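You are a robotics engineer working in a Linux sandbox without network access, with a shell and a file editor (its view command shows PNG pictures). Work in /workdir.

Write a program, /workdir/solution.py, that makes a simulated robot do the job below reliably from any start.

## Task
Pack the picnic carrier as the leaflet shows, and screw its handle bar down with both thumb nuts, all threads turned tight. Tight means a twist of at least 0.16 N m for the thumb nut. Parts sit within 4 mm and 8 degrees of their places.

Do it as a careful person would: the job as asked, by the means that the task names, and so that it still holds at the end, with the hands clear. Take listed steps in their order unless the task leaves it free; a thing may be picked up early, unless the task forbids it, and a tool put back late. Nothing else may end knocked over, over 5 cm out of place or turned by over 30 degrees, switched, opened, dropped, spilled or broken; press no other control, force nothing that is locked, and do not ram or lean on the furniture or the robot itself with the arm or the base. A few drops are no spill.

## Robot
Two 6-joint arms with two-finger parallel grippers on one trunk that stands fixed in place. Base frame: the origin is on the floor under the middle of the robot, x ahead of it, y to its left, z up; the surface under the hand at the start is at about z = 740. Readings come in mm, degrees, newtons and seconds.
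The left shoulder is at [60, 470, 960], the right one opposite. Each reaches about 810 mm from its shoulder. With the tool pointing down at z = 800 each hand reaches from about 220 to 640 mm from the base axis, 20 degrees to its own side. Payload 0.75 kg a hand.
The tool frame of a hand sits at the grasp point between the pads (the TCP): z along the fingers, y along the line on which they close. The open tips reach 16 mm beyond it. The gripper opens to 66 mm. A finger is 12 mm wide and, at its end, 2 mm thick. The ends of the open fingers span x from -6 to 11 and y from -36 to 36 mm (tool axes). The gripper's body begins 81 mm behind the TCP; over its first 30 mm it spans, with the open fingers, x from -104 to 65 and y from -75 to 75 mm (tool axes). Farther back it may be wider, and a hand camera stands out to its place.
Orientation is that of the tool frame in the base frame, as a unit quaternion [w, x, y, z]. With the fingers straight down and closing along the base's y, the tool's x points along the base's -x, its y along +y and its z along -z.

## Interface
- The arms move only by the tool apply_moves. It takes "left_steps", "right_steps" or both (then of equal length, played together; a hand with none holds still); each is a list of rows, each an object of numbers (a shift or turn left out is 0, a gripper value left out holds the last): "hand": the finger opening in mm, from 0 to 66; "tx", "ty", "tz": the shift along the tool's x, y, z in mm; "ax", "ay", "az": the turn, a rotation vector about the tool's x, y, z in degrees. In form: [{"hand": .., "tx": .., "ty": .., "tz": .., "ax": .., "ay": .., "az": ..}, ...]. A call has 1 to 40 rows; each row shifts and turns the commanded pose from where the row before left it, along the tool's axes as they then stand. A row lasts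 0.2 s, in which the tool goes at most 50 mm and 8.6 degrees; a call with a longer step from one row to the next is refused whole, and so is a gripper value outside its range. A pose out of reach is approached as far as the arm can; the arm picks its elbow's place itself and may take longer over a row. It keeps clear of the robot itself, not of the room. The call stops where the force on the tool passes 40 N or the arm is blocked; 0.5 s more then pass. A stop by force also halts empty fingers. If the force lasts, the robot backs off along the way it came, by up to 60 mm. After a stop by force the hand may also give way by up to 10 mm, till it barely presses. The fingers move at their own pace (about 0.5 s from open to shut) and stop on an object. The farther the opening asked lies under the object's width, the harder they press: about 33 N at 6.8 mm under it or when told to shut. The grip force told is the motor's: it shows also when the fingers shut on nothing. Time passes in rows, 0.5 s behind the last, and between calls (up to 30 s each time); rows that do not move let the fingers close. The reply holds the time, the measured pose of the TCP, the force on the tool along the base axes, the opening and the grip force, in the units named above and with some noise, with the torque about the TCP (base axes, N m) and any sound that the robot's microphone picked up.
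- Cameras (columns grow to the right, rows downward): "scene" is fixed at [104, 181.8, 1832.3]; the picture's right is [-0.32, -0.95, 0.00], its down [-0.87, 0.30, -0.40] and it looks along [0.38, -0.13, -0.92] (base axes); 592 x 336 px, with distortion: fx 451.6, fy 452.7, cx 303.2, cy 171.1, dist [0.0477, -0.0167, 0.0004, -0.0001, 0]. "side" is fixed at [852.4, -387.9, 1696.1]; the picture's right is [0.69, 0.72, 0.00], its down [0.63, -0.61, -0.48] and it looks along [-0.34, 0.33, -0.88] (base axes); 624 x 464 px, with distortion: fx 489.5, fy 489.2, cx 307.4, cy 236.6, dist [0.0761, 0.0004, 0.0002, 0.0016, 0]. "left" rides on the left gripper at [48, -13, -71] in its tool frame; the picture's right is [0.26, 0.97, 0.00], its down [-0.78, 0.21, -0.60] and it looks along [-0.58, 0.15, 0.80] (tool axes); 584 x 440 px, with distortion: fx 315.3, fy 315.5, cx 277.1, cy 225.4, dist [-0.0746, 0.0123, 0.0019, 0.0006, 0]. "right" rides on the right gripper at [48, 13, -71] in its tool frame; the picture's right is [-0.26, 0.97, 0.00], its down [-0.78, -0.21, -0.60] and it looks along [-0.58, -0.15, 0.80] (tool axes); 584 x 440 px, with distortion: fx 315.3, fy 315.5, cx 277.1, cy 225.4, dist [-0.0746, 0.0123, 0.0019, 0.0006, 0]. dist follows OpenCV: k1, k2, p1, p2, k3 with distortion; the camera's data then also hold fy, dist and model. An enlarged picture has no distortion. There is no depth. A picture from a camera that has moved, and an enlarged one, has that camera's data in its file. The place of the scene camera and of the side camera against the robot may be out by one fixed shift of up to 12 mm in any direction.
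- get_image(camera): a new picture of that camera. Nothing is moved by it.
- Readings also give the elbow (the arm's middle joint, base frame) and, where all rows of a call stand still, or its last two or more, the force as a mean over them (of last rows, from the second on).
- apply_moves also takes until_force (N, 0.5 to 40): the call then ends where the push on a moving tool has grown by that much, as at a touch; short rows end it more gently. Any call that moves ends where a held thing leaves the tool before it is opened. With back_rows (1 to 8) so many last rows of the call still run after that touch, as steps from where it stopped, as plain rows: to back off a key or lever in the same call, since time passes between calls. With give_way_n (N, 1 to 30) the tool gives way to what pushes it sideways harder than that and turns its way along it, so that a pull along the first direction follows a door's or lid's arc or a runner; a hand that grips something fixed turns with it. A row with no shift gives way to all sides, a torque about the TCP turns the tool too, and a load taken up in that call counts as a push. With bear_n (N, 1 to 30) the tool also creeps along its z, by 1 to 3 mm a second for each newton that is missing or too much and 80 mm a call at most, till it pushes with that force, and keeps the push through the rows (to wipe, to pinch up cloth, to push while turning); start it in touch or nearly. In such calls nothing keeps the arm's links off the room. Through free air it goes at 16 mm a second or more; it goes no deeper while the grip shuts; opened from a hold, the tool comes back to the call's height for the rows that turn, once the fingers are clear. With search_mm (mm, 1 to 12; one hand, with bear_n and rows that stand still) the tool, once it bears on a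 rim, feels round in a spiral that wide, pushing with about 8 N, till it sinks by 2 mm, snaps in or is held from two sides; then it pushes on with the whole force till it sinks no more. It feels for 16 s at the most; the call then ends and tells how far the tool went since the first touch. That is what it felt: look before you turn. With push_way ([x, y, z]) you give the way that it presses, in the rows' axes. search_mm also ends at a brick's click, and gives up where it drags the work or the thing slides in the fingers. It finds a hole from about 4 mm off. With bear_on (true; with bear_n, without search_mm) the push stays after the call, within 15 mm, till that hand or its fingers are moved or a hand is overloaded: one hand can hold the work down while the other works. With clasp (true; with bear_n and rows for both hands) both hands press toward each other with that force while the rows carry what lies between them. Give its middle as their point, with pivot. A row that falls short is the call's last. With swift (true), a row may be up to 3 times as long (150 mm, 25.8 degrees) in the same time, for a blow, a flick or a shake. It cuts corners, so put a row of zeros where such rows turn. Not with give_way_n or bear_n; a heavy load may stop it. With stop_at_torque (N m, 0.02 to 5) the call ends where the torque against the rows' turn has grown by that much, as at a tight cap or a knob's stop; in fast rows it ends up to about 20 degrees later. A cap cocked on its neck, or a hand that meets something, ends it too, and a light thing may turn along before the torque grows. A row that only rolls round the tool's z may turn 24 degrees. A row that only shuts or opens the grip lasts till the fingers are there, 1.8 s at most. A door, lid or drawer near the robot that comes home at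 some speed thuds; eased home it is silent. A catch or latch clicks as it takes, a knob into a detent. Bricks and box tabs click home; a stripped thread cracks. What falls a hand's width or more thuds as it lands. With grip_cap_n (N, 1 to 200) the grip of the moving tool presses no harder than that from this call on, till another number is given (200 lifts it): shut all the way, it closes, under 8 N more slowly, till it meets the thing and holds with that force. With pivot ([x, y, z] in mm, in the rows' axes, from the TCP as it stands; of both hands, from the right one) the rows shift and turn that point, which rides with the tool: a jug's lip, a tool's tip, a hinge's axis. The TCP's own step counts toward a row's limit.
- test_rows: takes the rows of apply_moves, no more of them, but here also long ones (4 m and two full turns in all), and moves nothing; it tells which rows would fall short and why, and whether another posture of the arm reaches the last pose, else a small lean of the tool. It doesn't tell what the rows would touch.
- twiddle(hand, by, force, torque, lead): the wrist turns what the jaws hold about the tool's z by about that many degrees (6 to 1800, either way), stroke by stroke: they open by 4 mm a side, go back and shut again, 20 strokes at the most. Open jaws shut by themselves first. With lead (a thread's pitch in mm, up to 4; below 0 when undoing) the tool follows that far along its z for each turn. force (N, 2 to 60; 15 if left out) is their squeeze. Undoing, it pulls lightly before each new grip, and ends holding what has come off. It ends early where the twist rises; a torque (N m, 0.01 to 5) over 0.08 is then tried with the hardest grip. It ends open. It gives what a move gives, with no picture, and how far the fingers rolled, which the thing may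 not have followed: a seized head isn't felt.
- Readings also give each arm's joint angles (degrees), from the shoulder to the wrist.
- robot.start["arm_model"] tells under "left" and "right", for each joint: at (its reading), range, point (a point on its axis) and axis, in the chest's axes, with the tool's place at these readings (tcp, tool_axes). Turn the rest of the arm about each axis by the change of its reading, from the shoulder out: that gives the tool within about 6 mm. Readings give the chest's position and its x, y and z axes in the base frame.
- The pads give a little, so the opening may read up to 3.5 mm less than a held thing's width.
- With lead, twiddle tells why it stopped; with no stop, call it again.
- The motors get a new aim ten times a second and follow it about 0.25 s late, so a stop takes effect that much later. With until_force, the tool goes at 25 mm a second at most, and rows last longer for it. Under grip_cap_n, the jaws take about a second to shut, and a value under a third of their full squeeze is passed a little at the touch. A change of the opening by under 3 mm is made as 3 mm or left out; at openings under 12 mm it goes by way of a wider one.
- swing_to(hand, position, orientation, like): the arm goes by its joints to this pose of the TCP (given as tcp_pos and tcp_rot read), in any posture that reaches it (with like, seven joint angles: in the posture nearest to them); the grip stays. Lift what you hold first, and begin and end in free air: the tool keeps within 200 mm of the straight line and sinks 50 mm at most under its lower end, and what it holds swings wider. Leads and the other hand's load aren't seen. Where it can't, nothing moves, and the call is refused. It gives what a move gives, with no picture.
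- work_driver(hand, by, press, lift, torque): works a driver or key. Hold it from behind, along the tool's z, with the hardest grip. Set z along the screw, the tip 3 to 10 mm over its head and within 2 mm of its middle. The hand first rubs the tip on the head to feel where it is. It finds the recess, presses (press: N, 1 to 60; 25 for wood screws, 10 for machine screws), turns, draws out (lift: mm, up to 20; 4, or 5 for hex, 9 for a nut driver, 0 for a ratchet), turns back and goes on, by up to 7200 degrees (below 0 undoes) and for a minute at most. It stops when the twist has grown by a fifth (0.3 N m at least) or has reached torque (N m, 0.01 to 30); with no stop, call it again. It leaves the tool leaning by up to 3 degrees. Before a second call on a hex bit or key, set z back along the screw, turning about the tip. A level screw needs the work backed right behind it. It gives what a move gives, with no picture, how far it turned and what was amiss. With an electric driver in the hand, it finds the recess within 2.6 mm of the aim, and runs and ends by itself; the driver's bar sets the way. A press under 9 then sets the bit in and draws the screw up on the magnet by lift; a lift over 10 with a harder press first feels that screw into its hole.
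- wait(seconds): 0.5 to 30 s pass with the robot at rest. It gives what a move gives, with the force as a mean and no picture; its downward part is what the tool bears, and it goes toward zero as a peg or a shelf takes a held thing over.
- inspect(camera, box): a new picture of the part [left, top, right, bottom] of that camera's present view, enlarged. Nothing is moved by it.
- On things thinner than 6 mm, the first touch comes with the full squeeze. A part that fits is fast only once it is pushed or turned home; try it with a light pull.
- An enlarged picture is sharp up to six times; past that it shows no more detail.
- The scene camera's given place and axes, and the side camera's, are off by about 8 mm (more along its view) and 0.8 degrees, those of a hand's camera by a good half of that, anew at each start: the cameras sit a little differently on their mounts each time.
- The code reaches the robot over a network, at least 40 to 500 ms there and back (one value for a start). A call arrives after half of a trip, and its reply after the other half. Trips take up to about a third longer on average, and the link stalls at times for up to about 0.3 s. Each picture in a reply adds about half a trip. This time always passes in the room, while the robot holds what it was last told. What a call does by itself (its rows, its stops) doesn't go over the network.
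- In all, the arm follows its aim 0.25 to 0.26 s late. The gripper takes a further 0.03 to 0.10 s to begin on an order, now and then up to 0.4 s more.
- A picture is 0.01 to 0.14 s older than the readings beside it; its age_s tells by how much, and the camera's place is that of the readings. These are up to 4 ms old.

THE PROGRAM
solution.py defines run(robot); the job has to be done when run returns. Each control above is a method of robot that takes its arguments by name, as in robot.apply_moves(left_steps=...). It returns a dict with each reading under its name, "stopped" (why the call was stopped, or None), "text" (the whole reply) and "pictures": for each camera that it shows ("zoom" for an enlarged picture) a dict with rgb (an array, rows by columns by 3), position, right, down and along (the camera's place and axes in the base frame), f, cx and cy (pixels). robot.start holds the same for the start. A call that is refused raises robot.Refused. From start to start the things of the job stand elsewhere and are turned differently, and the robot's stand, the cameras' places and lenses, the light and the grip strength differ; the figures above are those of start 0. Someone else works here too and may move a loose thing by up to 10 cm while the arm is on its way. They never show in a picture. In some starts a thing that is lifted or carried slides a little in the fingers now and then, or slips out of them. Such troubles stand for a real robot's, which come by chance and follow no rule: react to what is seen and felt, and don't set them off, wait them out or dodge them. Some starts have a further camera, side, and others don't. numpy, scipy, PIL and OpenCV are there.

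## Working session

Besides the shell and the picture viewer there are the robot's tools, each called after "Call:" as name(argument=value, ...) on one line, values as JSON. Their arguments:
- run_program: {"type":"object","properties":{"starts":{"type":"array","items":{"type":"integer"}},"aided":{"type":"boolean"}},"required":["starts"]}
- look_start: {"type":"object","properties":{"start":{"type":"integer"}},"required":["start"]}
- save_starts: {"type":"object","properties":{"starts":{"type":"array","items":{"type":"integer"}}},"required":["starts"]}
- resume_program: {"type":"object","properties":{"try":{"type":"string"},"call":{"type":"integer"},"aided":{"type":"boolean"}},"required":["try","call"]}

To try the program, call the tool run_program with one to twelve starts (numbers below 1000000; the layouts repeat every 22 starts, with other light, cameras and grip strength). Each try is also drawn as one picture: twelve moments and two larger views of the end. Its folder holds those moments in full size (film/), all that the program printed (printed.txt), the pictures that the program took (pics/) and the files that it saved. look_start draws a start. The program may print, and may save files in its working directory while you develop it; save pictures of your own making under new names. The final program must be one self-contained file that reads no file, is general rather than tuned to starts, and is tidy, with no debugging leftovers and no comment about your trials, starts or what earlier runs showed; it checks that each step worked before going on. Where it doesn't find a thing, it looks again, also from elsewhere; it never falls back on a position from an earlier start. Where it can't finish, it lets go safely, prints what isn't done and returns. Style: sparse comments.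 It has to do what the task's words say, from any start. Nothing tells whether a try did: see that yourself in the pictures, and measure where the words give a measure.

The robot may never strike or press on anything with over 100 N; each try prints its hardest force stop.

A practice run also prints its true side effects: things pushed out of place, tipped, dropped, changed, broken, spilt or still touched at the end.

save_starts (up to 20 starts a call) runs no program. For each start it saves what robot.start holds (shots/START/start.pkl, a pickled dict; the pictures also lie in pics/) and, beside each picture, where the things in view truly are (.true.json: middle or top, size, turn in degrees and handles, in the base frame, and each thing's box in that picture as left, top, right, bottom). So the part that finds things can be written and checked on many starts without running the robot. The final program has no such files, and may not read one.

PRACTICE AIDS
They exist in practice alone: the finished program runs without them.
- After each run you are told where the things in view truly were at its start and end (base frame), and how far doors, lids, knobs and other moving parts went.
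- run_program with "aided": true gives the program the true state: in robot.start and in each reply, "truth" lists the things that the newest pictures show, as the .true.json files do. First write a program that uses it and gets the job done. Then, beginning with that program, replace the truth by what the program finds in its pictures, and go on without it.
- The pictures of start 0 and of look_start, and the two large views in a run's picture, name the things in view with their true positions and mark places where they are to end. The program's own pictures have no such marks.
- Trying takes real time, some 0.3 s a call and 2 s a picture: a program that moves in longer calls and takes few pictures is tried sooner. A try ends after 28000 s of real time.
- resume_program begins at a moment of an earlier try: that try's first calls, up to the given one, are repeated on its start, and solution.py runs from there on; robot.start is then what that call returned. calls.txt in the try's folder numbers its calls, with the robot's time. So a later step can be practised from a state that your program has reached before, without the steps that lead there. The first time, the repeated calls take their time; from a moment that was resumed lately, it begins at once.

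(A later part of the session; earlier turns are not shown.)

```bash
cd /workdir && cat src/c_vision.py src/c_wfinder.py
```

```text
class View:
    """A picture, its lens, its camera's pose T and the bodies (shape, pose, margin) known to stand in it."""

    def __init__(self, picture, T=None, bodies=()):
        u, _, v = np.linalg.svd(np.c_[picture['right'], picture['down'], picture['along']])
        self.told = pose(picture['position'], u @ v)
        self.T, self.bodies = self.told if T is None else T, list(bodies)
        self.rgb = picture['rgb'].astype(np.float32)
        self.size = np.array(self.rgb.shape[1::-1])
        self.f = np.array([picture['f'], picture.get('fy', picture['f'])])
        self.middle, self.lens = np.array([picture['cx'], picture['cy']]), picture.get('dist', np.zeros(5))

    def pixels(self, P):
        Q = put(inv(self.T), P)
        x, y = (Q[..., k] / np.maximum(Q[..., 2], 1.0) for k in (0, 1))
        k1, k2, p1, p2 = self.lens[:4]
        r = np.minimum(x * x + y * y, 2.5)
        k = 1 + k1 * r + k2 * r * r
        bent = np.stack([x * k + 2 * p1 * x * y + p2 * (r + 2 * x * x), y * k + p1 * (r + 2 * y * y) + 2 * p2 * x * y], -1)
        return self.middle + self.f * bent

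    def inside(self, uv, border=3):
        return ((uv > border) & (uv < self.size - 1 - border)).all(-1)

    def box_round(self, P):
        """A part of the picture, in its own proportions, that holds the points."""
        uv = self.pixels(P)
        size = self.size * np.clip((np.ptp(uv, axis=0) / self.size).max(), 1 / 6, 1)
        corner = np.clip((uv.min(0) + uv.max(0) - size) / 2, 0, self.size - size)
        return np.r_[corner, corner + size]

    def colours(self, uv):
        uv = np.float32(uv)
        return cv2.remap(self.rgb, uv[..., 0], uv[..., 1], cv2.INTER_LINEAR, borderMode=cv2.BORDER_REPLICATE)

    def unhidden(self, P, bodies):
        eye, clear = self.T[:3, 3], np.ones(len(P), bool)
        D, far = unit(eye - P), norm(eye - P, axis=1)
        for shape, T, margin in bodies:
            if clear.any():
                clear[clear] = shape.hit(put(inv(T), (P + 0.3 * D)[clear]), D[clear] @ T[:3, :3], margin) > far[clear]
        return clear

    def outline(self, shape, T, spacing=4.0):
        """Points and directions, in the shape's axes, of the edges that would show."""
        eye = put(inv(T), self.T[:3, 3])
        P, D, rim = shape.edges(eye, max(0.8, spacing * norm(eye) / self.f[0]))
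        keep = self.inside(self.pixels(put(T, P)))
        keep[keep] = self.unhidden(put(T, P[keep]), [(shape, T, -0.15)] + self.bodies)
        return P[keep], D[keep], rim[keep]

    def across(self, T, P, D):
        uv = self.pixels(put(T, P))
        along = unit(self.pixels(put(T, P + 0.05 * D)) - uv)
        return uv, np.c_[-along[:, 1], along[:, 0]]

    def slopes(self, uv, n, reach):
        """The colour's rate of change on lines across the edges, every half pixel."""
        s, along = np.arange(-reach, reach + 0.01, 0.5), np.c_[n[:, 1], -n[:, 0]]
        line = sum(self.colours((uv + k * along)[:, None] + s[:, None] * n[:, None]) for k in (-1.5, 0, 1.5)) / 3
        return s, 2 * norm(gaussian_filter1d(line, 1.4, axis=1, order=1), axis=2)

    def nearest_edges(self, uv, n, reach):
        s, g = self.slopes(uv, n, reach + 2)
        mid = g[:, 1:-1]
        merit = np.where((mid > g[:, 2:]) & (mid >= g[:, :-2]), mid / (mid + 10), 0) * np.exp(-1.28 * (s[1:-1] / reach) ** 2)
        i, k = np.arange(len(g)), merit.argmax(1)
        a, b, c = g[i, k], g[i, k + 1], g[i, k + 2]
        return s[k + 1] + 0.25 * (a - c) / np.minimum(a - 2 * b + c, -1e-6), np.where(merit[i, k] > 0, b * b / (b * b + 64), 0)

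    def rates(self, T, P, uv, n):
        """How the edges move across themselves as T is nudged."""
        W = put(T, P)
        moves = list(np.eye(3)) + [np.cross(axis, W - T[:3, 3]) * np.pi / 180 for axis in np.eye(3)]
        return np.array([((self.pixels(W + 1e-3 * d) - uv) * n).sum(1) * 1e3 for d in moves]).T


def photograph(robot, camera, box=None):
    if box is None:
        return View(robot.get_image(camera=camera)['pictures'][camera])
    return View(robot.inspect(camera=camera, box=[int(b) for b in box])['pictures']['zoom'])


WIDE = (16, 12, 8, 6, 4, 3, 2, 2, 2)


class Fit:
    """A pose found by laying a shape's edges on those of one or more pictures."""

    def __init__(self, sights, T, doubt, prior=None, reaches=(8, 6, 4, 3, 2, 2)):
        prior = T if prior is None else prior
        trust = np.diag(1 / np.square(doubt)) if np.ndim(doubt) == 1 else np.linalg.inv(doubt)
        self.T, self.score, self.count, self.information, self.spread = T, 0.0, 0, np.zeros((6, 6)), np.full(6, 99.0)
        for k, reach in enumerate(reaches):
            if k % 3 == 0:
                edges = [(view, *view.outline(shape, T)[:2]) for view, shape in sights]
                edges = [e for e in edges if len(e[1])]
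            if sum(len(e[1]) for e in edges) < 10:
                return
            found = []
            for view, P, D in edges:
                uv, n = view.across(T, P, D)
                found.append(np.c_[view.rates(T, P, uv, n), np.transpose(view.nearest_edges(uv, n, reach))])
            found = np.vstack(found)
            J, miss, strength, x = found[:, :6], found[:, 6], found[:, 7], np.zeros(6)
            for _ in range(4):
                w = 0.2 * strength / (1 + ((miss - J @ x) / (reach / 4)) ** 2) ** 2
                self.information = J.T @ (J * w[:, None])
                x = np.linalg.solve(self.information + trust, J.T @ (w * miss) - trust @ offset(T, prior))
            T = nudged(T, x)
        self.T, self.count = T, len(miss)
        self.score = float(np.mean(strength * np.exp(-((miss - J @ x) ** 2))))
        self.spread = np.sqrt(np.diag(np.linalg.inv(self.information + trust)))


def slide(view, shape, T, radius, axes, count=1):
    """The best shifts of T within the radius (mm) in the plane of two axes."""
    P, D, _ = view.outline(shape, T, 6)
    if len(P) < 10:
        return []
    uv, n = view.across(T, P, D)
    rate = view.rates(T, P, uv, n)[:, :3] @ np.transpose(axes)
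    step = max(1.5 / np.percentile(norm(rate, axis=1), 90), radius / 40)
    s = np.arange(-(radius // step), radius // step + 1) * step
    grid = np.stack(np.meshgrid(s, s), -1)
    moved = rate @ grid.reshape(-1, 2).T
    where, g = view.slopes(uv, n, np.ceil(np.abs(moved).max()) + 1)
    g = gaussian_filter1d(g / (g + 10), 2, axis=1)
    merit = np.take_along_axis(g, np.round(2 * (moved - where[0])).astype(int), 1).mean(0).reshape(grid.shape[:2])
    merit *= 1 - 0.1 * (norm(grid, axis=2) / radius) ** 2
    peaks = np.argwhere(merit == maximum_filter(merit, 5))
    peaks = sorted(peaks, key=lambda p: -merit[p[0], p[1]])[:count]
    return [(merit[i, j], shifted(T, grid[i, j] @ axes)) for i, j in peaks]


def locate(view, shape, T, radius, doubt, yaws=(0,), axes=(X, Y), tries=2):
    """The best fit near T."""
    starts = [s for yaw in yaws for s in slide(view, shape, nudged(T, np.r_[0, 0, 0, Z * yaw]), radius, np.array(axes), tries)]
    starts = [s[1] for s in sorted(starts, key=lambda s: -s[0])[:tries]] or [T]
    return max((Fit([(view, shape)], start, doubt) for start in starts), key=lambda fit: fit.score)


def mosaic(wide, views):
    """Enlarged parts of a wide view as one view, exposed alike."""
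    whole, f = copy.copy(views[0]), views[0].f[0]
    whole.middle = np.max([view.middle * f / view.f for view in views], 0)
    whole.size = (whole.middle + np.max([(view.size - view.middle) * f / view.f for view in views], 0)).astype(int) - 1
    whole.rgb = np.zeros((*whole.size[::-1], 3), np.float32)
    for view in views:
        k, uv = f / view.f[0], np.mgrid[0.1:0.9:20j, 0.1:0.9:20j].T * view.size
        rays = put(wide.T, 1e3 * np.dstack([(uv - view.middle) / view.f, np.ones((20, 20))]))
        gain = np.float32(np.median((wide.colours(wide.pixels(rays)) + 1) / (view.colours(uv) + 1), (0, 1)))
        cv2.warpAffine(view.rgb * gain, np.c_[k * np.eye(2), whole.middle - k * view.middle], tuple(whole.size), whole.rgb,
                       borderMode=cv2.BORDER_TRANSPARENT)
    return whole


def grid(low, high, step):
    """Points on the table."""
    return np.mgrid[low[0]:high[0]:step, low[1]:high[1]:step, TABLE:TABLE + 1].reshape(3, -1).T


def tones(rgb):
    L = np.log(rgb + 8)
    return np.stack([L.mean(-1), L[..., 0] - L[..., 1], L[..., 2] - L[..., 1]], -1)


def sample(image, uv, outside):
    u, v = np.moveaxis(np.round(uv).astype(int), -1, 0)
    inside = (u >= 0) & (u < image.shape[1]) & (v >= 0) & (v < image.shape[0])
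    return np.where(inside, image[v * inside, u * inside], outside)


class Finder:
    """Looks for things in a view by their colours and edges."""

    def __init__(self, view):
        self.view, self.maps = view, {}
        P = grid(*DESK, 10)
        P = P[view.inside(view.pixels(P))]
        u, v = view.pixels(P[view.unhidden(P, view.bodies)]).astype(int).T
        seen = tones(view.rgb[v, u])
        self.wood = np.median(np.vstack([WOOD] * 5 + [seen[(np.abs(seen - WOOD) < [0.7, 0.15, 0.2]).all(1)]]), 0)

    def likeness(self, colour, rgb):
        seen = tones(rgb) - np.float32(self.wood)
        return np.max([weight * np.exp(-0.25 * (((seen - middle) / spread) ** 2).sum(-1))
                       for weight, (middle, spread) in zip((1, 0.7, 0.7), np.float32(COLOURS[colour]))], 0)

    def paint(self, thing, T):
        """How well the colours agree with the thing standing at T."""
        agree = []
        for colour, P in thing.marks.items():
            P = put(T, P)
            P = P[self.view.inside(self.view.pixels(P))]
            P = P[self.view.unhidden(P, self.view.bodies)]
            if len(P):
                agree.append(self.likeness(colour, self.view.colours(self.view.pixels(P)[None])[0]).mean())
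        return np.mean(agree) if agree else 0.0

    def map(self, key, slack):
        """Where a colour, or an edge across one of six directions, shows within slack pixels."""
        if (key, slack) not in self.maps:
            rgb = cv2.GaussianBlur(self.view.rgb, None, 0.9)
            if key in COLOURS:
                merit = self.likeness(key, rgb)
            else:
                gy, gx = np.gradient(rgb, axis=(0, 1))
                c, s = np.float32([np.cos(key * np.pi / 6), np.sin(key * np.pi / 6)])
                merit = np.maximum(norm(c * gx + s * gy, axis=2) - norm(c * gy - s * gx, axis=2), 0)
                merit /= merit + 6
            self.maps[key, slack] = cv2.GaussianBlur(cv2.dilate(merit, np.ones((2 * slack + 1,) * 2)), None, 0.3 + slack / 2)
        return self.maps[key, slack]

    def candidates(self, thing, stance, low, high, yaws):
        view, radius = self.view, max(thing.radius, stance[0, 2] * thing.height / 2)
        step = np.clip(radius / 12, 2.5, 9)
        spots = grid(low, high, step)
        spots = spots[view.inside(view.pixels(spots), -0.1 * view.size[0])]
        if not len(spots):
            return []
        slack = int(round(0.6 * step * view.f[0] / np.median(norm(spots - view.T[:3, 3], axis=1))))
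        found = []
        for yaw in yaws:
            T = level((0, 0, 0), yaw) @ stance
            paint = np.mean([sample(self.map(colour, slack), view.pixels(spots[:, None] + put(T, P)), 0.4).mean(1)
                             for colour, P in thing.marks.items()], 0)
            found.append(np.c_[spots, np.full(len(spots), yaw), paint][paint > 0.45])
        found = np.vstack(found)
        found = found[found[:, 4] > 0.7 * found[:, 4].max(initial=0)]
        cells = np.unique(np.c_[found[:, :2] // 90, found[:, 3]], axis=0, return_inverse=True)[1].ravel()
        for cell in range(cells.max(initial=-1) + 1):
            rows = found[cells == cell]
            middle = rows[:, :3].mean(0)
            T = level(middle, rows[0, 3]) @ stance
            P, D, _ = thing.shape.edges(put(inv(T), view.T[:3, 3]), max(radius / 8, 4))
            keep = view.unhidden(put(T, P), [(thing.shape, T, -0.15)])
            n = view.across(T, P[keep], D[keep])[1]
            ways = np.round(np.arctan2(n[:, 1], n[:, 0]) * 6 / np.pi).astype(int) % 6
            uv = view.pixels(rows[:, None, :3] + put(T, P[keep]) - middle)
            found[cells == cell, 4] *= sum(sample(self.map(k, slack), uv[:, ways == k], 0.3).sum(1) for k in range(6)) / max(len(n), 1)
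        best = []
        while len(found) and len(best) < 6:
            row = found[found[:, 4].argmax()]
            best.append(level(row[:3], row[3]) @ stance)
            found = found[(norm(found[:, :2] - row[:2], axis=1) > radius / 2) | (np.abs(wrap(found[:, 3] - row[3])) > 30)]
        return best

    def rate(self, thing, fit, expected=False):
        """Give the fit its merit. Where the thing is expected, its edges count even in poor light."""
        bare = copy.copy(self.view)
        bare.bodies, bare.size = [], bare.size * 10
        fit.shown = fit.count / max(len(bare.outline(thing.shape, fit.T)[0]), 1)
        fit.merit = fit.score * max(self.paint(thing, fit.T), 0.5 * expected) * min(fit.shown / 0.6, 1)
        return fit

    def find(self, thing, low, high, doubt, yaws=None, allowed=lambda T: True):
        """The best fit of the thing resting on the table, or None."""
        if yaws is None:
            yaws = np.arange(0, thing.shape.period or 1, 6 if thing.shape.period == 90 else 4)
        starts = [T for stance in stances(thing.kind)[:3 if thing.shaken else 1]
                  for T in self.candidates(thing, stance, low, high, yaws if abs(stance[2, 2]) > 0.5 else range(0, 360, 10))]
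        fits = [self.rate(thing, Fit([(self.view, thing.shape)], T, doubt, None, WIDE)) for T in starts]
        return max((fit for fit in fits if fit.merit > 0.2 and allowed(fit.T)), key=lambda fit: fit.merit, default=None)
```

```bash
cd /workdir && cat src/d_arm.py src/e_calib.py
```

```text
def spin(axis, a):
    """Rotation matrices about a coordinate axis for an array of angles."""
    c, s = np.cos(np.radians(a)), np.sin(np.radians(a))
    R = np.zeros(np.shape(a) + (3, 3))
    i, j = (axis + 1) % 3, (axis + 2) % 3
    R[..., axis, axis], R[..., i, i], R[..., j, j], R[..., j, i], R[..., i, j] = 1, c, c, s, -s
    return R


class Chain:
    """Kinematics of one arm: bearing, shoulder, elbow, forearm roll, wrist pitch, tool roll."""
    LOW = np.array([-170, -88, 22, -100, 4, -160.0])
    HIGH = np.array([170, 78, 160, 100, 123, 160.0])

    def __init__(self, model, chest):
        p = np.array(model['point'], float)
        self.shoulder = p[1] + np.round(chest)
        self.upper, self.fore, self.hand = norm(p[3] - p[1]), norm(p[5] - p[3]), norm(model['tcp'] - p[5])

    def reaches(self, q):
        return ((q >= self.LOW) & (q <= self.HIGH)).all(-1)

    def links(self, q):
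        """The poses of the forearm, at the elbow, and of the tool."""
        base = spin(2, q[..., 0])
        F, T = np.zeros((2,) + q.shape[:-1] + (4, 4)) + np.eye(4)
        F[..., :3, :3] = base @ spin(1, q[..., 1] + q[..., 2])
        F[..., :3, 3] = self.shoulder + self.upper * (base @ spin(1, q[..., 1]))[..., 2]
        T[..., :3, :3] = F[..., :3, :3] @ spin(2, q[..., 3]) @ spin(1, q[..., 4]) @ spin(2, q[..., 5])
        T[..., :3, 3] = F[..., :3, 3] + self.fore * F[..., :3, 2] + self.hand * T[..., :3, 2]
        return F, T

    def fk(self, q):
        return self.links(q)[1]

    def ik(self, T):
        d = T[..., :3, 3] - self.hand * T[..., :3, 2] - self.shoulder
        a, b, c = self.upper, self.fore, norm(d, axis=-1)
        bearing = np.degrees(np.arctan2(d[..., 1], d[..., 0]))
        bend = np.arccos(np.clip((c * c - a * a - b * b) / (2 * a * b), -1, 0.96))
        lean = np.degrees(np.arccos(d[..., 2] / c) - np.arctan2(b * np.sin(bend), a + b * np.cos(bend)))
        bend = np.degrees(bend)
        R = np.swapaxes(spin(2, bearing) @ spin(1, lean + bend), -1, -2) @ T[..., :3, :3]
        wrist = np.degrees([np.arctan2(R[..., 1, 2], R[..., 0, 2]), np.arccos(np.clip(R[..., 2, 2], -1, 1)),
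                            np.arctan2(R[..., 2, 1], -R[..., 2, 0])])
        return np.stack([bearing, lean, bend, *wrist], -1)

    def sag(self, q):
        F, T = self.links(q)
        e, w, t = (np.hypot(*(p - self.shoulder)[:2]) for p in (F[:3, 3], put(F, Z * self.fore), T[:3, 3]))
        e *= np.sign(q[1])
        return np.array([0, 1.42e-3 * 0.85 * (e + w + 0.47 * t), 1.67e-3 * (0.85 * w + 0.4 * t - 1.25 * e), 0, 0, 0])


class Trouble(Exception):
    """The job can't go on."""


    """The step in hand has to be planned anew."""


def between(A, B, s):
    return nudged(A, s * offset(B, A))


class Arm(Chain):
    """One arm. Poses are true ones: the joints' zero errors, sag and slack are made up for here."""
    SLACK = np.array([0.28, 0.68, 0.35, 0.05, 0.05, 0.35])

    def __init__(self, robot, side):
        start = robot.start
        super().__init__(start['arm_model'][side], start['chest position'])
        self.robot, self.side, self.both = robot, side, [self]
        self.base, self.zero, self.bias, self.lean = np.eye(4), np.zeros(6), np.zeros(6), np.zeros(6)
        self.note(start)
        self.told_eye = inv(self.read) @ View(start['pictures'][side]).told
        self.eye, self.levers = self.told_eye, np.zeros((0, 7))
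        self.aim, self.load, self.parked = None, None, False

    def note(self, reply):
        w, x, y, z = reply[self.side + '_tcp_rot']
        self.read = pose(reply[self.side + '_tcp_pos'], Rotation.from_quat([x, y, z, w]).as_matrix())
        self.gap, self.twist = reply[self.side + '_finger_gap'], -self.read[:3, 2] @ reply[self.side + '_wrist_torque']
        self.angles = reply[self.side + '_joint angles']

    def call(self, control, **arguments):
        reply = control(**arguments)
        for arm in self.both:
            arm.note(reply)
        if self.load:
            self.load.T = self.T @ self.load.held
        if reply['stopped']: trace('STOP', self.side, reply['stopped'][:110]) #D
        return reply

    def tool(self, q):
        return self.base @ self.fk(q + self.zero)

    def joints(self, T):
        return self.ik(inv(self.base) @ T) - self.zero

    @property
    def q(self):
        return self.ik(self.read)

    @property
    def T(self):
        return self.tool(self.q)

    def look(self):
        """The camera's told place is the newest reading, once its lever and its fixed shift against the TCP's are taken off."""
        view = photograph(self.robot, self.side)
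        place, R = view.told[:3, 3], view.told[:3, :3] @ self.told_eye[:3, :3].T
        self.levers = np.vstack([self.levers, np.c_[R, np.eye(3), place - self.read[:3, 3]]])
        apart = self.levers[-3:, :6] @ np.linalg.lstsq(self.levers[:, :6], self.levers[:, 6], rcond=None)[0]
        self.read = pose(place - apart, R)
        view.joints, view.gap = self.q, self.gap
        return self.hang(view)

    def hang(self, view):
        """Give a view of this hand's camera its pose, by the present calibration."""
        view.tool = self.tool(view.joints)
        view.T, view.bodies = view.tool @ self.eye, [(finger_shape(view.gap), view.tool, 1.0)]
        return view

    def command(self, q):
        return self.fk(q - self.sag(q) + self.bias + self.lean * self.SLACK)

    def sync(self):
        """Set the robot's own aim, which no reading tells, to where the arm stands. Only in free air."""
        self.lean = np.zeros(6)
        for _ in range(5):
            self.aim = self.command(np.clip(self.q, self.LOW, self.HIGH))
            x, y, z, w = Rotation.from_matrix(self.aim[:3, :3]).as_quat().tolist()
            try:
                return self.call(self.robot.swing_to, hand=self.side, position=self.aim[:3, 3].tolist(),
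                                 orientation=[w, x, y, z], like=list(self.angles))
            except self.robot.Refused:
                row = dict(zip(('tx', 'ty', 'tz'), (20 * self.read[2, :3]).tolist()))
                self.call(self.robot.apply_moves, **{self.side + '_steps': [row]})
        raise Trouble(f'the {self.side} arm is stuck')

    def send(self, rows, gap=None, **options):
        """Run the rows. False if a torque limit stopped them; any other stop, or a lost load, is a mishap."""
        if gap is not None:
            rows[0]['hand'] = float(gap)
        self.parked = False
        for k in range(0, len(rows), 40):
            reply, load = self.call(self.robot.apply_moves, **{self.side + '_steps': rows[k:k + 40]}, **options), self.load
            if reply['stopped']:
                self.lean = np.zeros(6)
                self.aim = self.command(self.q)
            if load and self.gap < 0.45 * load.grip.width:
                self.load = None
                load.lose()
                raise Again(f'the {load.name} slipped from the hand')
            if reply['stopped'] and 'stop_at_torque' in options:
                return False
            if reply['stopped'] or 'out of reach' in reply['text']:
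                if not reply['stopped']: trace('REACH', reply['text'][reply['text'].index('out of reach'):][:150], self.q) #D
                raise Again(f'the {self.side} arm did not get where it was sent')
        return True

    def play(self, aims, gap=None, **options):
        rows = []
        for aim in aims:
            step = offset(aim, self.aim)
            parts, start = int(max(norm(step[:3]) / 48, norm(step[3:]) / 8.3)) + 1, self.aim
            for k in range(1, parts + 1):
                D, self.aim = inv(self.aim) @ between(start, aim, k / parts), between(start, aim, k / parts)
                rows.append(dict(zip(('tx', 'ty', 'tz', 'ax', 'ay', 'az'), np.r_[D[:3, 3], turn_of(D[:3, :3])].tolist())))
        return self.send(rows, gap, **options)

    def roll(self, angle, step=23.0, **options):
        count = int(np.ceil(abs(angle) / step)) or 1
        self.aim, self.lean[5] = self.aim @ pose(R=turn(Z * angle)), np.sign(angle)
        return self.send([{'az': float(angle) / count} for _ in range(count)], **options)

    def follow(self, path, gap=None, learn=True, **options):
        """Run through joint positions, one a row."""
        aims, last = [], self.q
        path = np.clip(path, self.LOW - 3, self.HIGH + 3)
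        for q in path:
            moving = np.abs(q - last) > 0.04
            self.lean, last = np.where(moving, np.sign(q - last), self.lean), np.where(moving, q, last)
            aims.append(self.command(q))
        self.play(aims, gap, **options)
        if learn:
            self.bias = np.clip(self.bias + 0.5 * np.clip(path[-1] - self.q, -0.7, 0.7), -0.8, 0.8)

    def line(self, T, speed=100.0, start=None):
        """Joint positions along a straight line, with gentle ends."""
        start = self.T if start is None else start
        step = offset(T, start)
        n = int(np.ceil(7.5 * max(norm(step[:3]), 3 * norm(step[3:]), 0.01) / speed))
        s = np.arange(1, n + 1) / n
        return self.joints(np.array([nudged(start, step * k * k * (3 - 2 * k)) for k in s]))

    def move(self, T, speed=100.0, **options):
        self.follow(self.line(T, speed), **options)

    def settle(self, T, within=0.6, point=(0, 0, 0), tries=7):
        """Correct until a point of the tool is where the pose T would have it, asking less with each try."""
        for k in range(tries):
            miss, ease = put(T, point) - put(self.T, point), 1 + 0.2 * k
            if norm(miss * [1, 1, 0.5]) < within * ease and norm(offset(T, self.T)[3:]) < 0.6 * ease:
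                break
            self.follow([self.joints(T)])

    def fingers(self, gap, **options):
        self.play([self.aim] * 2, gap, **options)


MOUNT_DOUBT = np.array([4, 4, 4, 0.45, 0.45, 0.45])
ARM_DOUBT = np.array([1.5, 1.5, 1.5, 3, 3, 3, 2, 2, 1, 0.3, 0.3, 0.1])


def looking(arm, eyes, target, spot=(0, -0.3, 1)):
    """Tool poses whose camera stands at one of the eyes and has the target at spot, a direction in the picture's axes."""
    rolls = spin(2, np.arange(0, 360, 20.0)) @ spin(1, 180.0)
    eyes, R = np.repeat(eyes, len(rolls), 0), np.tile(rolls, (len(eyes), 1, 1))
    have, want = R @ unit(arm.eye[:3, :3] @ spot), unit(target - eyes)
    T = np.tile(np.eye(4), (len(R), 1, 1))
    T[:, :3, :3] = turn(unit(np.cross(have, want)) * np.degrees(np.arccos((have * want).sum(1, keepdims=True).clip(-1, 1)))) @ R
    T[:, :3, 3] = eyes - T[:, :3, :3] @ arm.eye[:3, 3]
    return T


def vantages(arm, target):
    """Joint positions, high over everything, from which the hand's camera has the target in view."""
    eyes = np.array([(x, target[1] + y, z) for x in range(250, 560, 75) for y in range(-300, 301, 75) for z in (1070, 1130)])
    T = looking(arm, eyes[norm(eyes - target, axis=1) < 430], target)
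    q = arm.joints(T)
    return q[arm.reaches(q) & (q[:, 2] > 30) & (np.abs(q[:, 3]) < 45) & (np.abs(q[:, 5]) < 145) & (T[:, 2, 2] < -0.8)
             & (T[:, 2, 3] > 985) & (T[:, 0, 3] < 560)]


def telling_views(arm, F, count):
    """The vantages over the frame at F that tell most about the arm's errors."""
    postures, gains = vantages(arm, put(F, 30 * Z)), []
    for q in postures:
        T, steps = arm.fk(q), 1e-3 * np.eye(6)
        M = inv(T) @ F
        mounts = np.array([T @ nudged(np.eye(4), step) @ M for step in steps])
        J = np.c_[1e3 * offset(arm.fk(q + steps) @ M, F).T, 1e3 * offset(mounts, F).T, np.eye(6)[:, [0, 1, 5]]]
        gains.append(J.T @ np.diag(1 / np.square([0.6, 0.6, 0.8, 0.15, 0.15, 0.15])) @ J)
    known, chosen = np.diag(1 / np.r_[ARM_DOUBT[:6], [0.6] * 3, [0.4] * 3, 50, 50, 20] ** 2), []
    for _ in range(min(count, len(postures))):
        k = np.linalg.slogdet(known + np.array(gains))[1].argmax()
        known += gains[k]
        chosen.append(postures[k])
    return sorted(chosen, key=lambda q: q[5])


def find_mount(arm, views):
    """Where the camera sits on the hand, from the fingers' outlines. Returns the fit."""
    sights = []
    for view in views:
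        alone = copy.copy(view)
        alone.T, alone.bodies = arm.told_eye, []
        sights.append((alone, Tips(view.gap)))
    right, down, along = arm.told_eye[:3, :3].T
    starts = [start for view, shape in sights[:3] for depth in (-6, 0, 6)
              for start in slide(view, shape, pose(along * depth), 13, np.array([right, down]))]
    fits = [Fit(sights, start, MOUNT_DOUBT, np.eye(4), (16, 12, 8, 5, 3, 2, 2))
            for _, start in sorted(starts, key=lambda s: -s[0])[:3]]
    return max(fits, key=lambda fit: fit.score)


class Calibration:
    """Joint zeros and camera mounts that make all sightings of things on the table agree."""

    def __init__(self, arms):
        self.arms, self.sights, self.places = arms, [], {}
        self.mounts = {arm: (np.eye(4), np.diag(1 / MOUNT_DOUBT ** 2)) for arm in arms}
        self.x = np.zeros((len(arms), 18))

    def set_mount(self, arm, fit):
        floor = np.diag(np.square([0.2, 0.2, 0.2, 0.05, 0.05, 0.05]))
        self.mounts[arm] = fit.T, np.linalg.inv(np.linalg.inv(fit.information + np.diag(1 / MOUNT_DOUBT ** 2)) + floor)
        self.apply()

    def add(self, arm, view, fit, key):
        floor = np.diag(np.square([0.5, 0.5, 0.5, 0.12, 0.12, 0.12]))
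        weight = np.linalg.inv(np.linalg.inv(fit.information + 1e-3 * np.eye(6)) + floor)
        self.sights.append((arm, view.joints, inv(view.T) @ fit.T, weight, key))
        self.places.setdefault(key, level((*fit.T[:2, 3], TABLE), yaw_of(fit.T)))

    def errors(self, arm, x):
        """Joint zeros, the arm's foot and the camera's mount."""
        return (x[:6].copy(), nudged(pose(arm.shoulder), x[6:12]) @ pose(-arm.shoulder),
                inv(nudged(self.mounts[arm][0], x[12:])) @ arm.told_eye)

    def apply(self):
        for arm, x in zip(self.arms, self.x):
            arm.zero, arm.base, arm.eye = self.errors(arm, x)

    def solve(self):
        keys, n = list(self.places), self.x.size
        for _ in range(3):
            H, g = np.eye(n + 3 * len(keys)) * 1e-6, np.zeros(n + 3 * len(keys))
            for i, (arm, x) in enumerate(zip(self.arms, self.x)):
                own = slice(18 * i, 18 * i + 18)
                H[own, own] = block_diag(np.diag(1 / ARM_DOUBT ** 2), self.mounts[arm][1])
                g[own] = -H[own, own] @ x
                zeros, bases, eyes = map(np.array, zip(*(self.errors(arm, x + d) for d in 1e-3 * np.eye(19, 18, -1))))
                for _, q, seen, weight, key in (s for s in self.sights if s[0] is arm):
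                    miss = offset(bases @ arm.fk(q + zeros) @ eyes @ seen, self.places[key])
                    J = np.c_[(miss[1:] - miss[0]).T * 1e3, -np.eye(6)[:, [0, 1, 5]]]
                    weight = weight / (1 + miss[0] @ weight @ miss[0] / 25)
                    at = np.r_[np.arange(18) + 18 * i, np.arange(3) + n + 3 * keys.index(key)]
                    H[np.ix_(at, at)] += J.T @ weight @ J
                    g[at] -= J.T @ weight @ miss[0]
            step = np.linalg.solve(H, g)
            self.x += step[:n].reshape(self.x.shape)
            for key, (dx, dy, da) in zip(keys, step[n:].reshape(-1, 3)):
                self.places[key] = nudged(self.places[key], np.array([dx, dy, 0, 0, 0, da]))
        self.apply()
```

```bash
cd /workdir && cat src/f_plan.py
```

```text
HAND = [box(-31, 25, -75, 75, -104, -65), box(25, 67, -25, 25, -92, -66), box(-105, -25, -27, 27, -140, -84),
        box(-30, 30, -30, 30, -230, -104)]
FOREARM = box(-35, 35, -35, 35, 0, 330)
TRUNK = np.mgrid[130:191:20, -640:641:8, 842:843].reshape(3, -1).T


def bodies_of(arm):
    F, T = (arm.base @ link for link in arm.links(arm.q + arm.zero))
    return [(finger_shape(arm.gap), T, 1.0), (Shape(HAND), T, 2.0), (Shape([FOREARM]), F, 5.0)]


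def shadow(P):
    """Points round the outline that P has from above."""
    rim = P[ConvexHull(P[:, :2]).vertices] * [1, 1, 0]
    return np.vstack([np.linspace(a, b, int(norm(b - a) / 20) + 1, False) for a, b in zip(rim, np.roll(rim, 1, 0))])


class Thing:
    """T is its pose on the table, held its pose in the hand, seat its pose in the carrier. Once shaken, it may have fallen over."""

    def __init__(self, name, T=None):
        self.name, self.kind, self.T = name, name.split()[-1], T
        self.shape, self.held, self.grip, self.seat, self.crown_of = SHAPES[self.kind], None, None, None, None
        self.hull, self.lost, self.shaken, self.not_at = Block(self.shape.corners), T is None, False, []
        self.marks = {colour: np.array(P, float) for colour, P in MARKS[name].items()}
        self.radius, self.height = norm(self.shape.corners[:, :2], axis=1).max(), self.shape.corners[:, 2].max()
        self.footprint = shadow(self.shape.corners)

    def lose(self):
        self.lost = self.shaken = True

    def holds(self, p, margin=8.0):
        return (self.hull.planes @ np.r_[put(inv(self.T), p), 1]).max() < margin

    @property
    def crown(self):
        """Points all over what shows from above."""
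        if self.crown_of is None or np.abs(self.crown_of - self.T).max() > 0.01:
            corners, back = put(self.T, self.shape.corners), inv(self.T)
            low, high = corners.min(0), corners.max(0)
            step = 6 if (high - low).max() < 300 else 15
            sky = np.mgrid[low[0]:high[0]:step, low[1]:high[1]:step, high[2] + 1:high[2] + 2].reshape(3, -1).T
            drop = self.shape.hit(put(back, sky), np.tile(-back[:3, 2], (len(sky), 1)), 0)
            edges = put(self.T, self.shape.edges(put(back, self.T[:3, 3] + 1e4 * Z), step / 2)[0])
            points = np.vstack([edges, sky[drop < 1e4] - drop[drop < 1e4, None] * Z])
            points = points[np.argsort(-points[:, 2])]
            self.crown_points = points[np.unique(np.round(points[:, :2] / 3), axis=0, return_index=True)[1]]
            self.crown_of = self.T.copy()
        return self.crown_points


def rise_over(blocks, T, points, margin):
    """How far the blocks at T have to rise to pass over the points."""
    rise, back = 0.0, inv(T)
    for block in blocks:
        corners = put(T, block.corners)
        low, high = corners.min(0) - margin, corners.max(0) + margin
        near = points[(points > low).all(1) & (points[:, 0] < high[0]) & (points[:, 1] < high[1])]
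        if len(near):
            enter, leave = block.span(put(back, near), -back[None, :3, 2], margin)
            rise = max(rise, leave[enter < leave].max(initial=0))
    return rise


def rise_of_hand(T, gap, points, margin):
    return max(rise_over(finger_shape(round(gap)).solids, T, points, margin), rise_over(HAND, T, points, margin + 3))


def over_table(blocks, T):
    return min((block.corners @ T[2, :3]).min() for block in blocks) + T[2, 3] - TABLE


def rise_of(arm, q, gap, points, margin, load=None):
    F, T = (arm.base @ link for link in arm.links(q + arm.zero))
    rise = max(rise_of_hand(T, gap, points, margin), rise_over([FOREARM], F, points, margin + 10))
    if load is None:
        return rise
    return max(rise, rise_over([load.hull], T @ load.held, points, margin), margin - over_table([load.hull], T @ load.held))


def tightness(T, gap, points):
    """The cost of the hand coming straight down to T among the points."""
    if over_table(HAND, T) < 8 or over_table(finger_shape(round(gap)).solids, T) < 1.5:
        return np.inf
    for margin, cost in ((1.5, np.inf), (3, 7), (4.5, 3), (7, 1.2), (10, 0.4)):
        if rise_of_hand(T, gap, points, margin):
            return cost
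    return 0.0


def strain(arm, T):
    """How awkward the postures for the tool poses T are."""
    q = arm.joints(T)
    over = np.stack([(45 - q[..., 2]) / 12, np.abs(q[..., 3]) / 45, (np.abs(q[..., 5]) - 110) / 35, (q[..., 4] - 110) / 10,
                     (30 - q[..., 4]) / 10, (q[..., 2] - 140) / 10])
    return np.where(arm.reaches(q), np.square(np.maximum(over, 0)).sum(0), np.inf)


class Grip:
    """A way to hold a thing: G is the tool's pose in the thing's axes; the fingers close along the bearing."""

    def __init__(self, point, bearing, tilt, width, room=20, cost=0.0, pad=(3, 0, 10), cant=0.0, ease=1):
        R = spin(2, bearing - 90.0) @ spin(0, cant) @ spin(1, 180.0 + tilt)
        self.G, self.pad, self.tilt, self.width = pose(point - R @ pad, R), np.array(pad, float), np.hypot(tilt, cant), width
        self.opening, self.cost = min(width + room, 66), cost + (self.tilt / 20 / ease) ** 2


# To turn a part upright: its width, and where along its axis it is held from its top's side and from its foot's.
RIGHTING = {'fallen flask': (44, 55, 45), 'fallen shaker': (28, 45, 30), 'fallen cup': (40.5, 13, 10), 'fallen nut': (27, 10, 7.3)}


@functools.lru_cache(None)
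def grips_on(kind):
    """Rows of grips that differ only by the thing's symmetry."""
    tilts = (0, 10, -10, 20, -20, 30, -30, 42, -42, 54, -54)

    def around(step, point, width, tilts=tilts, start=0, span=360, **options):
        return [[Grip(spin(2, float(a)) @ point, a + start, tilt, width, **options) for a in range(0, span, step)] for tilt in tilts]

    if kind in RIGHTING:
        width, *heights = RIGHTING[kind]
        rows = [row for tilt in (42, 48, 54, 70, 90, 110, 132, 138)
                for row in around(15, (0, 0, heights[tilt > 90]), width, (tilt, -tilt), room=12, pad=(3, 0, 12), ease=3)]
    elif kind == 'frame':
        rows = [[Grip((5.5, 0, 18 + abs(tilt) / 16), a, tilt, 5.3)] for a in (0, 180) for tilt in tilts]
        rows += [[Grip((x, 0, 152), a, tilt, 10.8, cost=6)] for x in (POST, -POST) for a in (0, 180) for tilt in tilts]
    elif kind == 'tier':
        rows = around(90, (52.55, 0, 30), 4.8) + around(90, (52.55, 0, 30), 4.8, start=180)
    elif kind == 'divider':
        rows = around(90, (0, 22, 22), 3.9, room=16) + around(90, (0, 22, 22), 3.9, start=180, room=16)
    elif kind == 'lid':
        rows = [row for start in (0, 30, 60) for row in around(90, (0, 0, 20), 23, start=start)]
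    elif kind == 'bar':
        rows = around(180, (0, 0, 41), 10.8, start=90)
        rows += [row for cant in (15, -15, 30, -30) for row in around(180, (0, 0, 42.5), 10.8, tilts[:5], 90, cost=3, cant=cant)]
    elif kind == 'shaker':
        rows = around(15, (0, 0, 64), 28) + around(15, (0, 0, 76.5), 8.6, (-14,), room=12, cost=1, pad=(3, 0, 13))
    elif kind == 'nut':
        rows = around(15, (0, 0, 9.5), 27, (0,), pad=(0.5, 0, 10)) + around(15, (0, 0, 10.5), 27, tilts[1:])
    else:
        rows = around(15, (0, 0, 103), 25) if kind == 'flask' else around(15, (0, 0, 14), 41)
    return np.array(rows)


def of_grips(kind, name):
    return np.array([[getattr(grip, name) for grip in row] for row in grips_on(kind)])


def strains(arms, kind, poses):
    """The costs of all grips on a thing at the poses, by pose, arm, row and grip. A lying thing is best taken by its sides."""
    G = of_grips(kind, 'G')
    costs = np.full((len(poses), len(arms), *G.shape[:2]), np.inf)
    for k in range(0, len(poses), 200):
        some = poses[k:k + 200, None, None]
        T = some @ G
        cant = np.abs(T[..., 2, 1]) * (np.abs(some[..., 2, 2]) < 0.5)
        fine = (T[..., 2, 2] < -0.55) & (cant < 0.55)
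        for a, arm in enumerate(arms):
            costs[k:k + 200, a][fine] = strain(arm, T[fine]) + 40 * cant[fine] ** 2
    return costs


def fitting_costs(arms, kind):
    """Things are fitted best with the hand upright, a nut only so, and a tier with the camera outside its wall."""
    tilt, aside = of_grips(kind, 'tilt'), np.linalg.inv(of_grips(kind, 'G'))[..., 1, 3]
    blind = np.array([(kind == 'tier') & (aside * arm.eye[1, 3] > 0) for arm in arms])
    return np.where(tilt > (0 if kind == 'nut' else 30), np.inf, (tilt / 14) ** 2) + 15 * blind


class Reach:
    """The costs of the grips on a thing at some poses. Obstacles are looked at only when a grip is about to be chosen."""

    def __init__(self, arms, kind, poses, points, fitting=False):
        self.arms, self.kind, self.points, self.fitting = arms, kind, points, fitting
        self.poses = np.reshape(poses, (-1, 4, 4))
        self.costs = strains(arms, kind, self.poses) + (fitting_costs(arms, kind) if fitting else 0)
        self.cost, self.grips = self.costs.min(3), {}

    def resolve(self, n, a, row):
        """Find the best grip of a row. True if that was done before."""
        if (n, a, row) in self.grips:
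            return True
        arm, costs, best = self.arms[a], self.costs[n, a, row], (np.inf, None)
        for k in np.argsort(costs):
            grip = grips_on(self.kind)[row, k]
            if costs[k] >= best[0]:
                break
            T = self.poses[n] @ grip.G
            cost = costs[k] + tightness(T, grip.width + RELEASE if self.fitting else grip.opening, self.points)
            if cost < best[0] and not rise_over([FOREARM], arm.base @ arm.links(arm.joints(T))[0], self.points, 15):
                best = cost, grip
        self.cost[n, a, row], self.grips[n, a, row] = best
        return False

    def taking_costs(self):
        """By arm and row, at the first pose."""
        for a, row in np.ndindex(self.cost.shape[1:]):
            self.resolve(0, a, row)
        return self.cost[0] + of_grips(self.kind, 'cost')[:, 0]


Transfer = collections.namedtuple('Transfer', 'cost stops arm take leave T')


def relay(source, target, between=None, stop_cost=0.0, stops=(0,)):
    """The first of the cheapest transfers from source to target that put the thing down so often at the poses between."""
    taking = of_grips(source.kind, 'cost')[:, 0]
    while True:
        onward, from_stop = [target.cost.min(0, initial=np.inf)], []
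        for _ in range(max(stops)):
            from_stop.append(between.cost + taking + onward[-1] + stop_cost[:, None, None])
            onward.append((between.cost + from_stop[-1].min((1, 2), keepdims=True)).min(0, initial=np.inf))
        totals = np.array([source.cost[0] + taking + onward[count] for count in stops])
        k, a, row = np.unravel_index(totals.argmin(), totals.shape)
        if totals.min() == np.inf:
            return Transfer(np.inf, *[None] * 5)
        chain = [(source, 0, a, row)]
        for costs in from_stop[:stops[k]][::-1]:
            n = (between.cost[:, a, row] + costs.min((1, 2))).argmin()
            chain.append((between, n, a, row))
            a, row = np.unravel_index(costs[n].argmin(), costs[n].shape)
            chain.append((between, n, a, row))
        chain.append((target, target.cost[:, a, row].argmin(), a, row))
        if all([reach.resolve(*at) for reach, *at in chain]):
            (_, *start), (reach, *end) = chain[:2]
            return Transfer(totals.min(), stops[k], source.arms[start[1]], source.grips[tuple(start)], reach.grips[tuple(end)],
                            reach.poses[end[0]])


def free_spots(thing, desk, points, keep_off, stance=np.eye(4)):
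    """Poses on the desk where the thing could rest, and the cost of putting it down there."""
    spots = np.array([level(p, yaw) for p in grid(np.maximum(desk[0] + 15, (275, -560)), np.minimum(desk[1], (640, 560)), 30)
                      for yaw in range(0, (thing.shape.period or 1) if stance[2, 2] > 0.5 else 360, 30)])
    rims = spots[:, None, :2, 3] + shadow(put(stance, thing.hull.corners))[:, :2] @ np.swapaxes(spots[:, :2, :2], 1, 2)
    room, away = (cKDTree(P[:, :2]).query(rims)[0].min(1) for P in (points, keep_off))
    good = (room > 18) & (away > elbow_room(thing) + 12) & ((rims > desk[0]) & (rims < desk[1])).all((1, 2))
    return spots[good] @ stance, REGRIP + 3 * np.maximum(1 - room[good] / 60, 0)


def elbow_room(thing):
    """How far from the carrier a loose thing has to stand."""
    return 50 if thing.height > 60 else 15


def slide_path(A, B, count):
    yaw = wrap(yaw_of(B) - yaw_of(A))
    return np.array([level(A[:3, 3] + s * (B - A)[:3, 3], yaw_of(A) + s * yaw) for s in np.linspace(0, 1, count)])


def in_the_way(paths, thing):
    """Whether the frame, moved along the paths, would touch the thing or end too near it."""
    P = (put(thing.T, thing.footprint)[:, :2] - paths[..., None, :2, 3]) @ paths[..., :2, :2]
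    gaps = norm(np.maximum(np.abs(P) - [127, 68], 0), axis=-1).min(-1)
    return (gaps.min(-1) < np.clip(gaps[..., 0] - 1, 1, 12)) | (gaps[..., -1] < elbow_room(thing))


@functools.lru_cache(None)
def carrier_before(name):
    """Points over the carrier, in the frame's axes, as it is when this part's turn comes."""
    done = itertools.takewhile(lambda step: step[0] != name, STEPS)
    return np.vstack([Thing('frame', pose()).crown] + [Thing(part, pose(seat)).crown for part, seats in done for seat in seats])


def choose_station(arms, desk, frame, things):
    """Where the frame stands best for the whole job, counting the work of getting it there."""
    places = [level(p, yaw) for p in grid((max(desk[0, 0] + 55, 340), -120), (500, 170), 20) for yaw in range(0, 360, 15)]
    places = np.array([frame.T] + [T for T in places if put(T, frame.footprint)[:, 0].min() > desk[0, 0] - 15])
    paths = np.array([slide_path(frame.T, T, 13) for T in places])
    moves = offset(places, frame.T)
    total = norm(moves[:, :2], axis=1) / 80 + np.abs(moves[:, 5]) / 50 + 4 * (np.arange(len(places)) > 0)
    for name, seats in STEPS:
        parts, costs = [thing for thing in things if thing.name == name], {}
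        kind, carrier = parts[0].kind, carrier_before(name) + Z * TABLE
        takes = [Reach(arms, kind, part.T, np.vstack([TRUNK] + [t.crown for t in things if t is not part])).taking_costs()
                 for part in parts]
        regrips = REGRIP * (1 + (1 - np.eye(2)) * (1.6 if kind == 'nut' else 0.6))
        for seat in seats:
            T, extra = pose(seat + Z * FITS[kind].early), fitting_costs(arms, kind)
            for row, k in np.argwhere(extra[0] < np.inf):
                grip = grips_on(kind)[row, k]
                extra[:, row, k] += tightness(shifted(T, Z * TABLE) @ grip.G, grip.width + RELEASE, carrier)
            leave = (strains(arms, kind, places @ T) + extra).min(3)
            for part, take in zip(parts, takes):
                twice = (take.min(1).clip(0, 30)[:, None] + regrips + leave.min(2)[:, None]).min((1, 2))
                costs[part, seat] = np.where(in_the_way(paths, part), twice + 1, np.minimum((take + leave).min((1, 2)), twice))
        total += np.min([sum(costs[pair] for pair in zip(order, seats)) for order in itertools.permutations(parts)], 0)
    choose_station.total = total #D
    if total.min() == np.inf:
        raise Trouble('there is no place where the hands could reach all of the carrier')
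    return places[total.argmin()]


def within_reach(arm, T):
    """Joint positions for the tool poses, leaning the hand outwards where it would fall short."""
    q, axis = arm.joints(T), unit(np.cross(T[:, :3, 3] - arm.shoulder, Z))
    for lean in np.arange(1, 50, 1.0):
        short = (q[:, 2] < arm.LOW[2]) | (q[:, 4] > arm.HIGH[4])
        if not short.any():
            break
        leaning = T[short]
        leaning[:, :3, :3] = turn(lean * axis[short]) @ leaning[:, :3, :3]
        q[short] = arm.joints(leaning)
    return q


def route(arm, goal, points, gap, margin=18.0):
    """Joint positions that lead up, over all the points and down to the joint position goal."""
    start, ends = arm.q, [arm.T, arm.tool(goal)]
    count = int(np.abs(goal - start).max() / 4 + norm((ends[1] - ends[0])[:2, 3]) / 20) + 2
    across = arm.tool(np.linspace(start, goal, count))
    across[:, 2, 3] = np.linspace(ends[0][2, 3], ends[1][2, 3], count)
    slope = 25 * np.abs(np.subtract.outer(np.arange(count), np.arange(count))).clip(1) - 25
    for _ in range(4):
        rises = np.array([rise_of(arm, q, gap, points, margin, arm.load) for q in within_reach(arm, across)])
        if rises.max() < 2:
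            break
        across[:, 2, 3] = (across[:, 2, 3] + rises - slope).max(1)
    legs = [np.linspace(a, b, int(abs(a[2, 3] - b[2, 3]) / 10) + 2) for a, b in ((ends[0], across[0]), (across[-1], ends[1]))]
    return within_reach(arm, np.concatenate([legs[0], across, legs[1]]))


def timed(arm, path, speed):
    """The path cut into rows, with gentle ends."""
    T = arm.tool(path)
    length = np.maximum(norm(np.diff(T[:, :3, 3], axis=0), axis=1), (np.abs(np.diff(path, axis=0)) * [6, 6, 6, 6, 6, 4]).max(1))
    along = np.r_[0, np.cumsum(length + 1e-6)]
    pace = np.ones(max(int(np.ceil(along[-1] / (0.2 * speed))), 1))
    pace = np.convolve(pace, [1, 2, 1])
    stops = np.cumsum(pace) / pace.sum() * along[-1]
    return np.array([np.interp(stops, along, joint) for joint in path.T]).T
```

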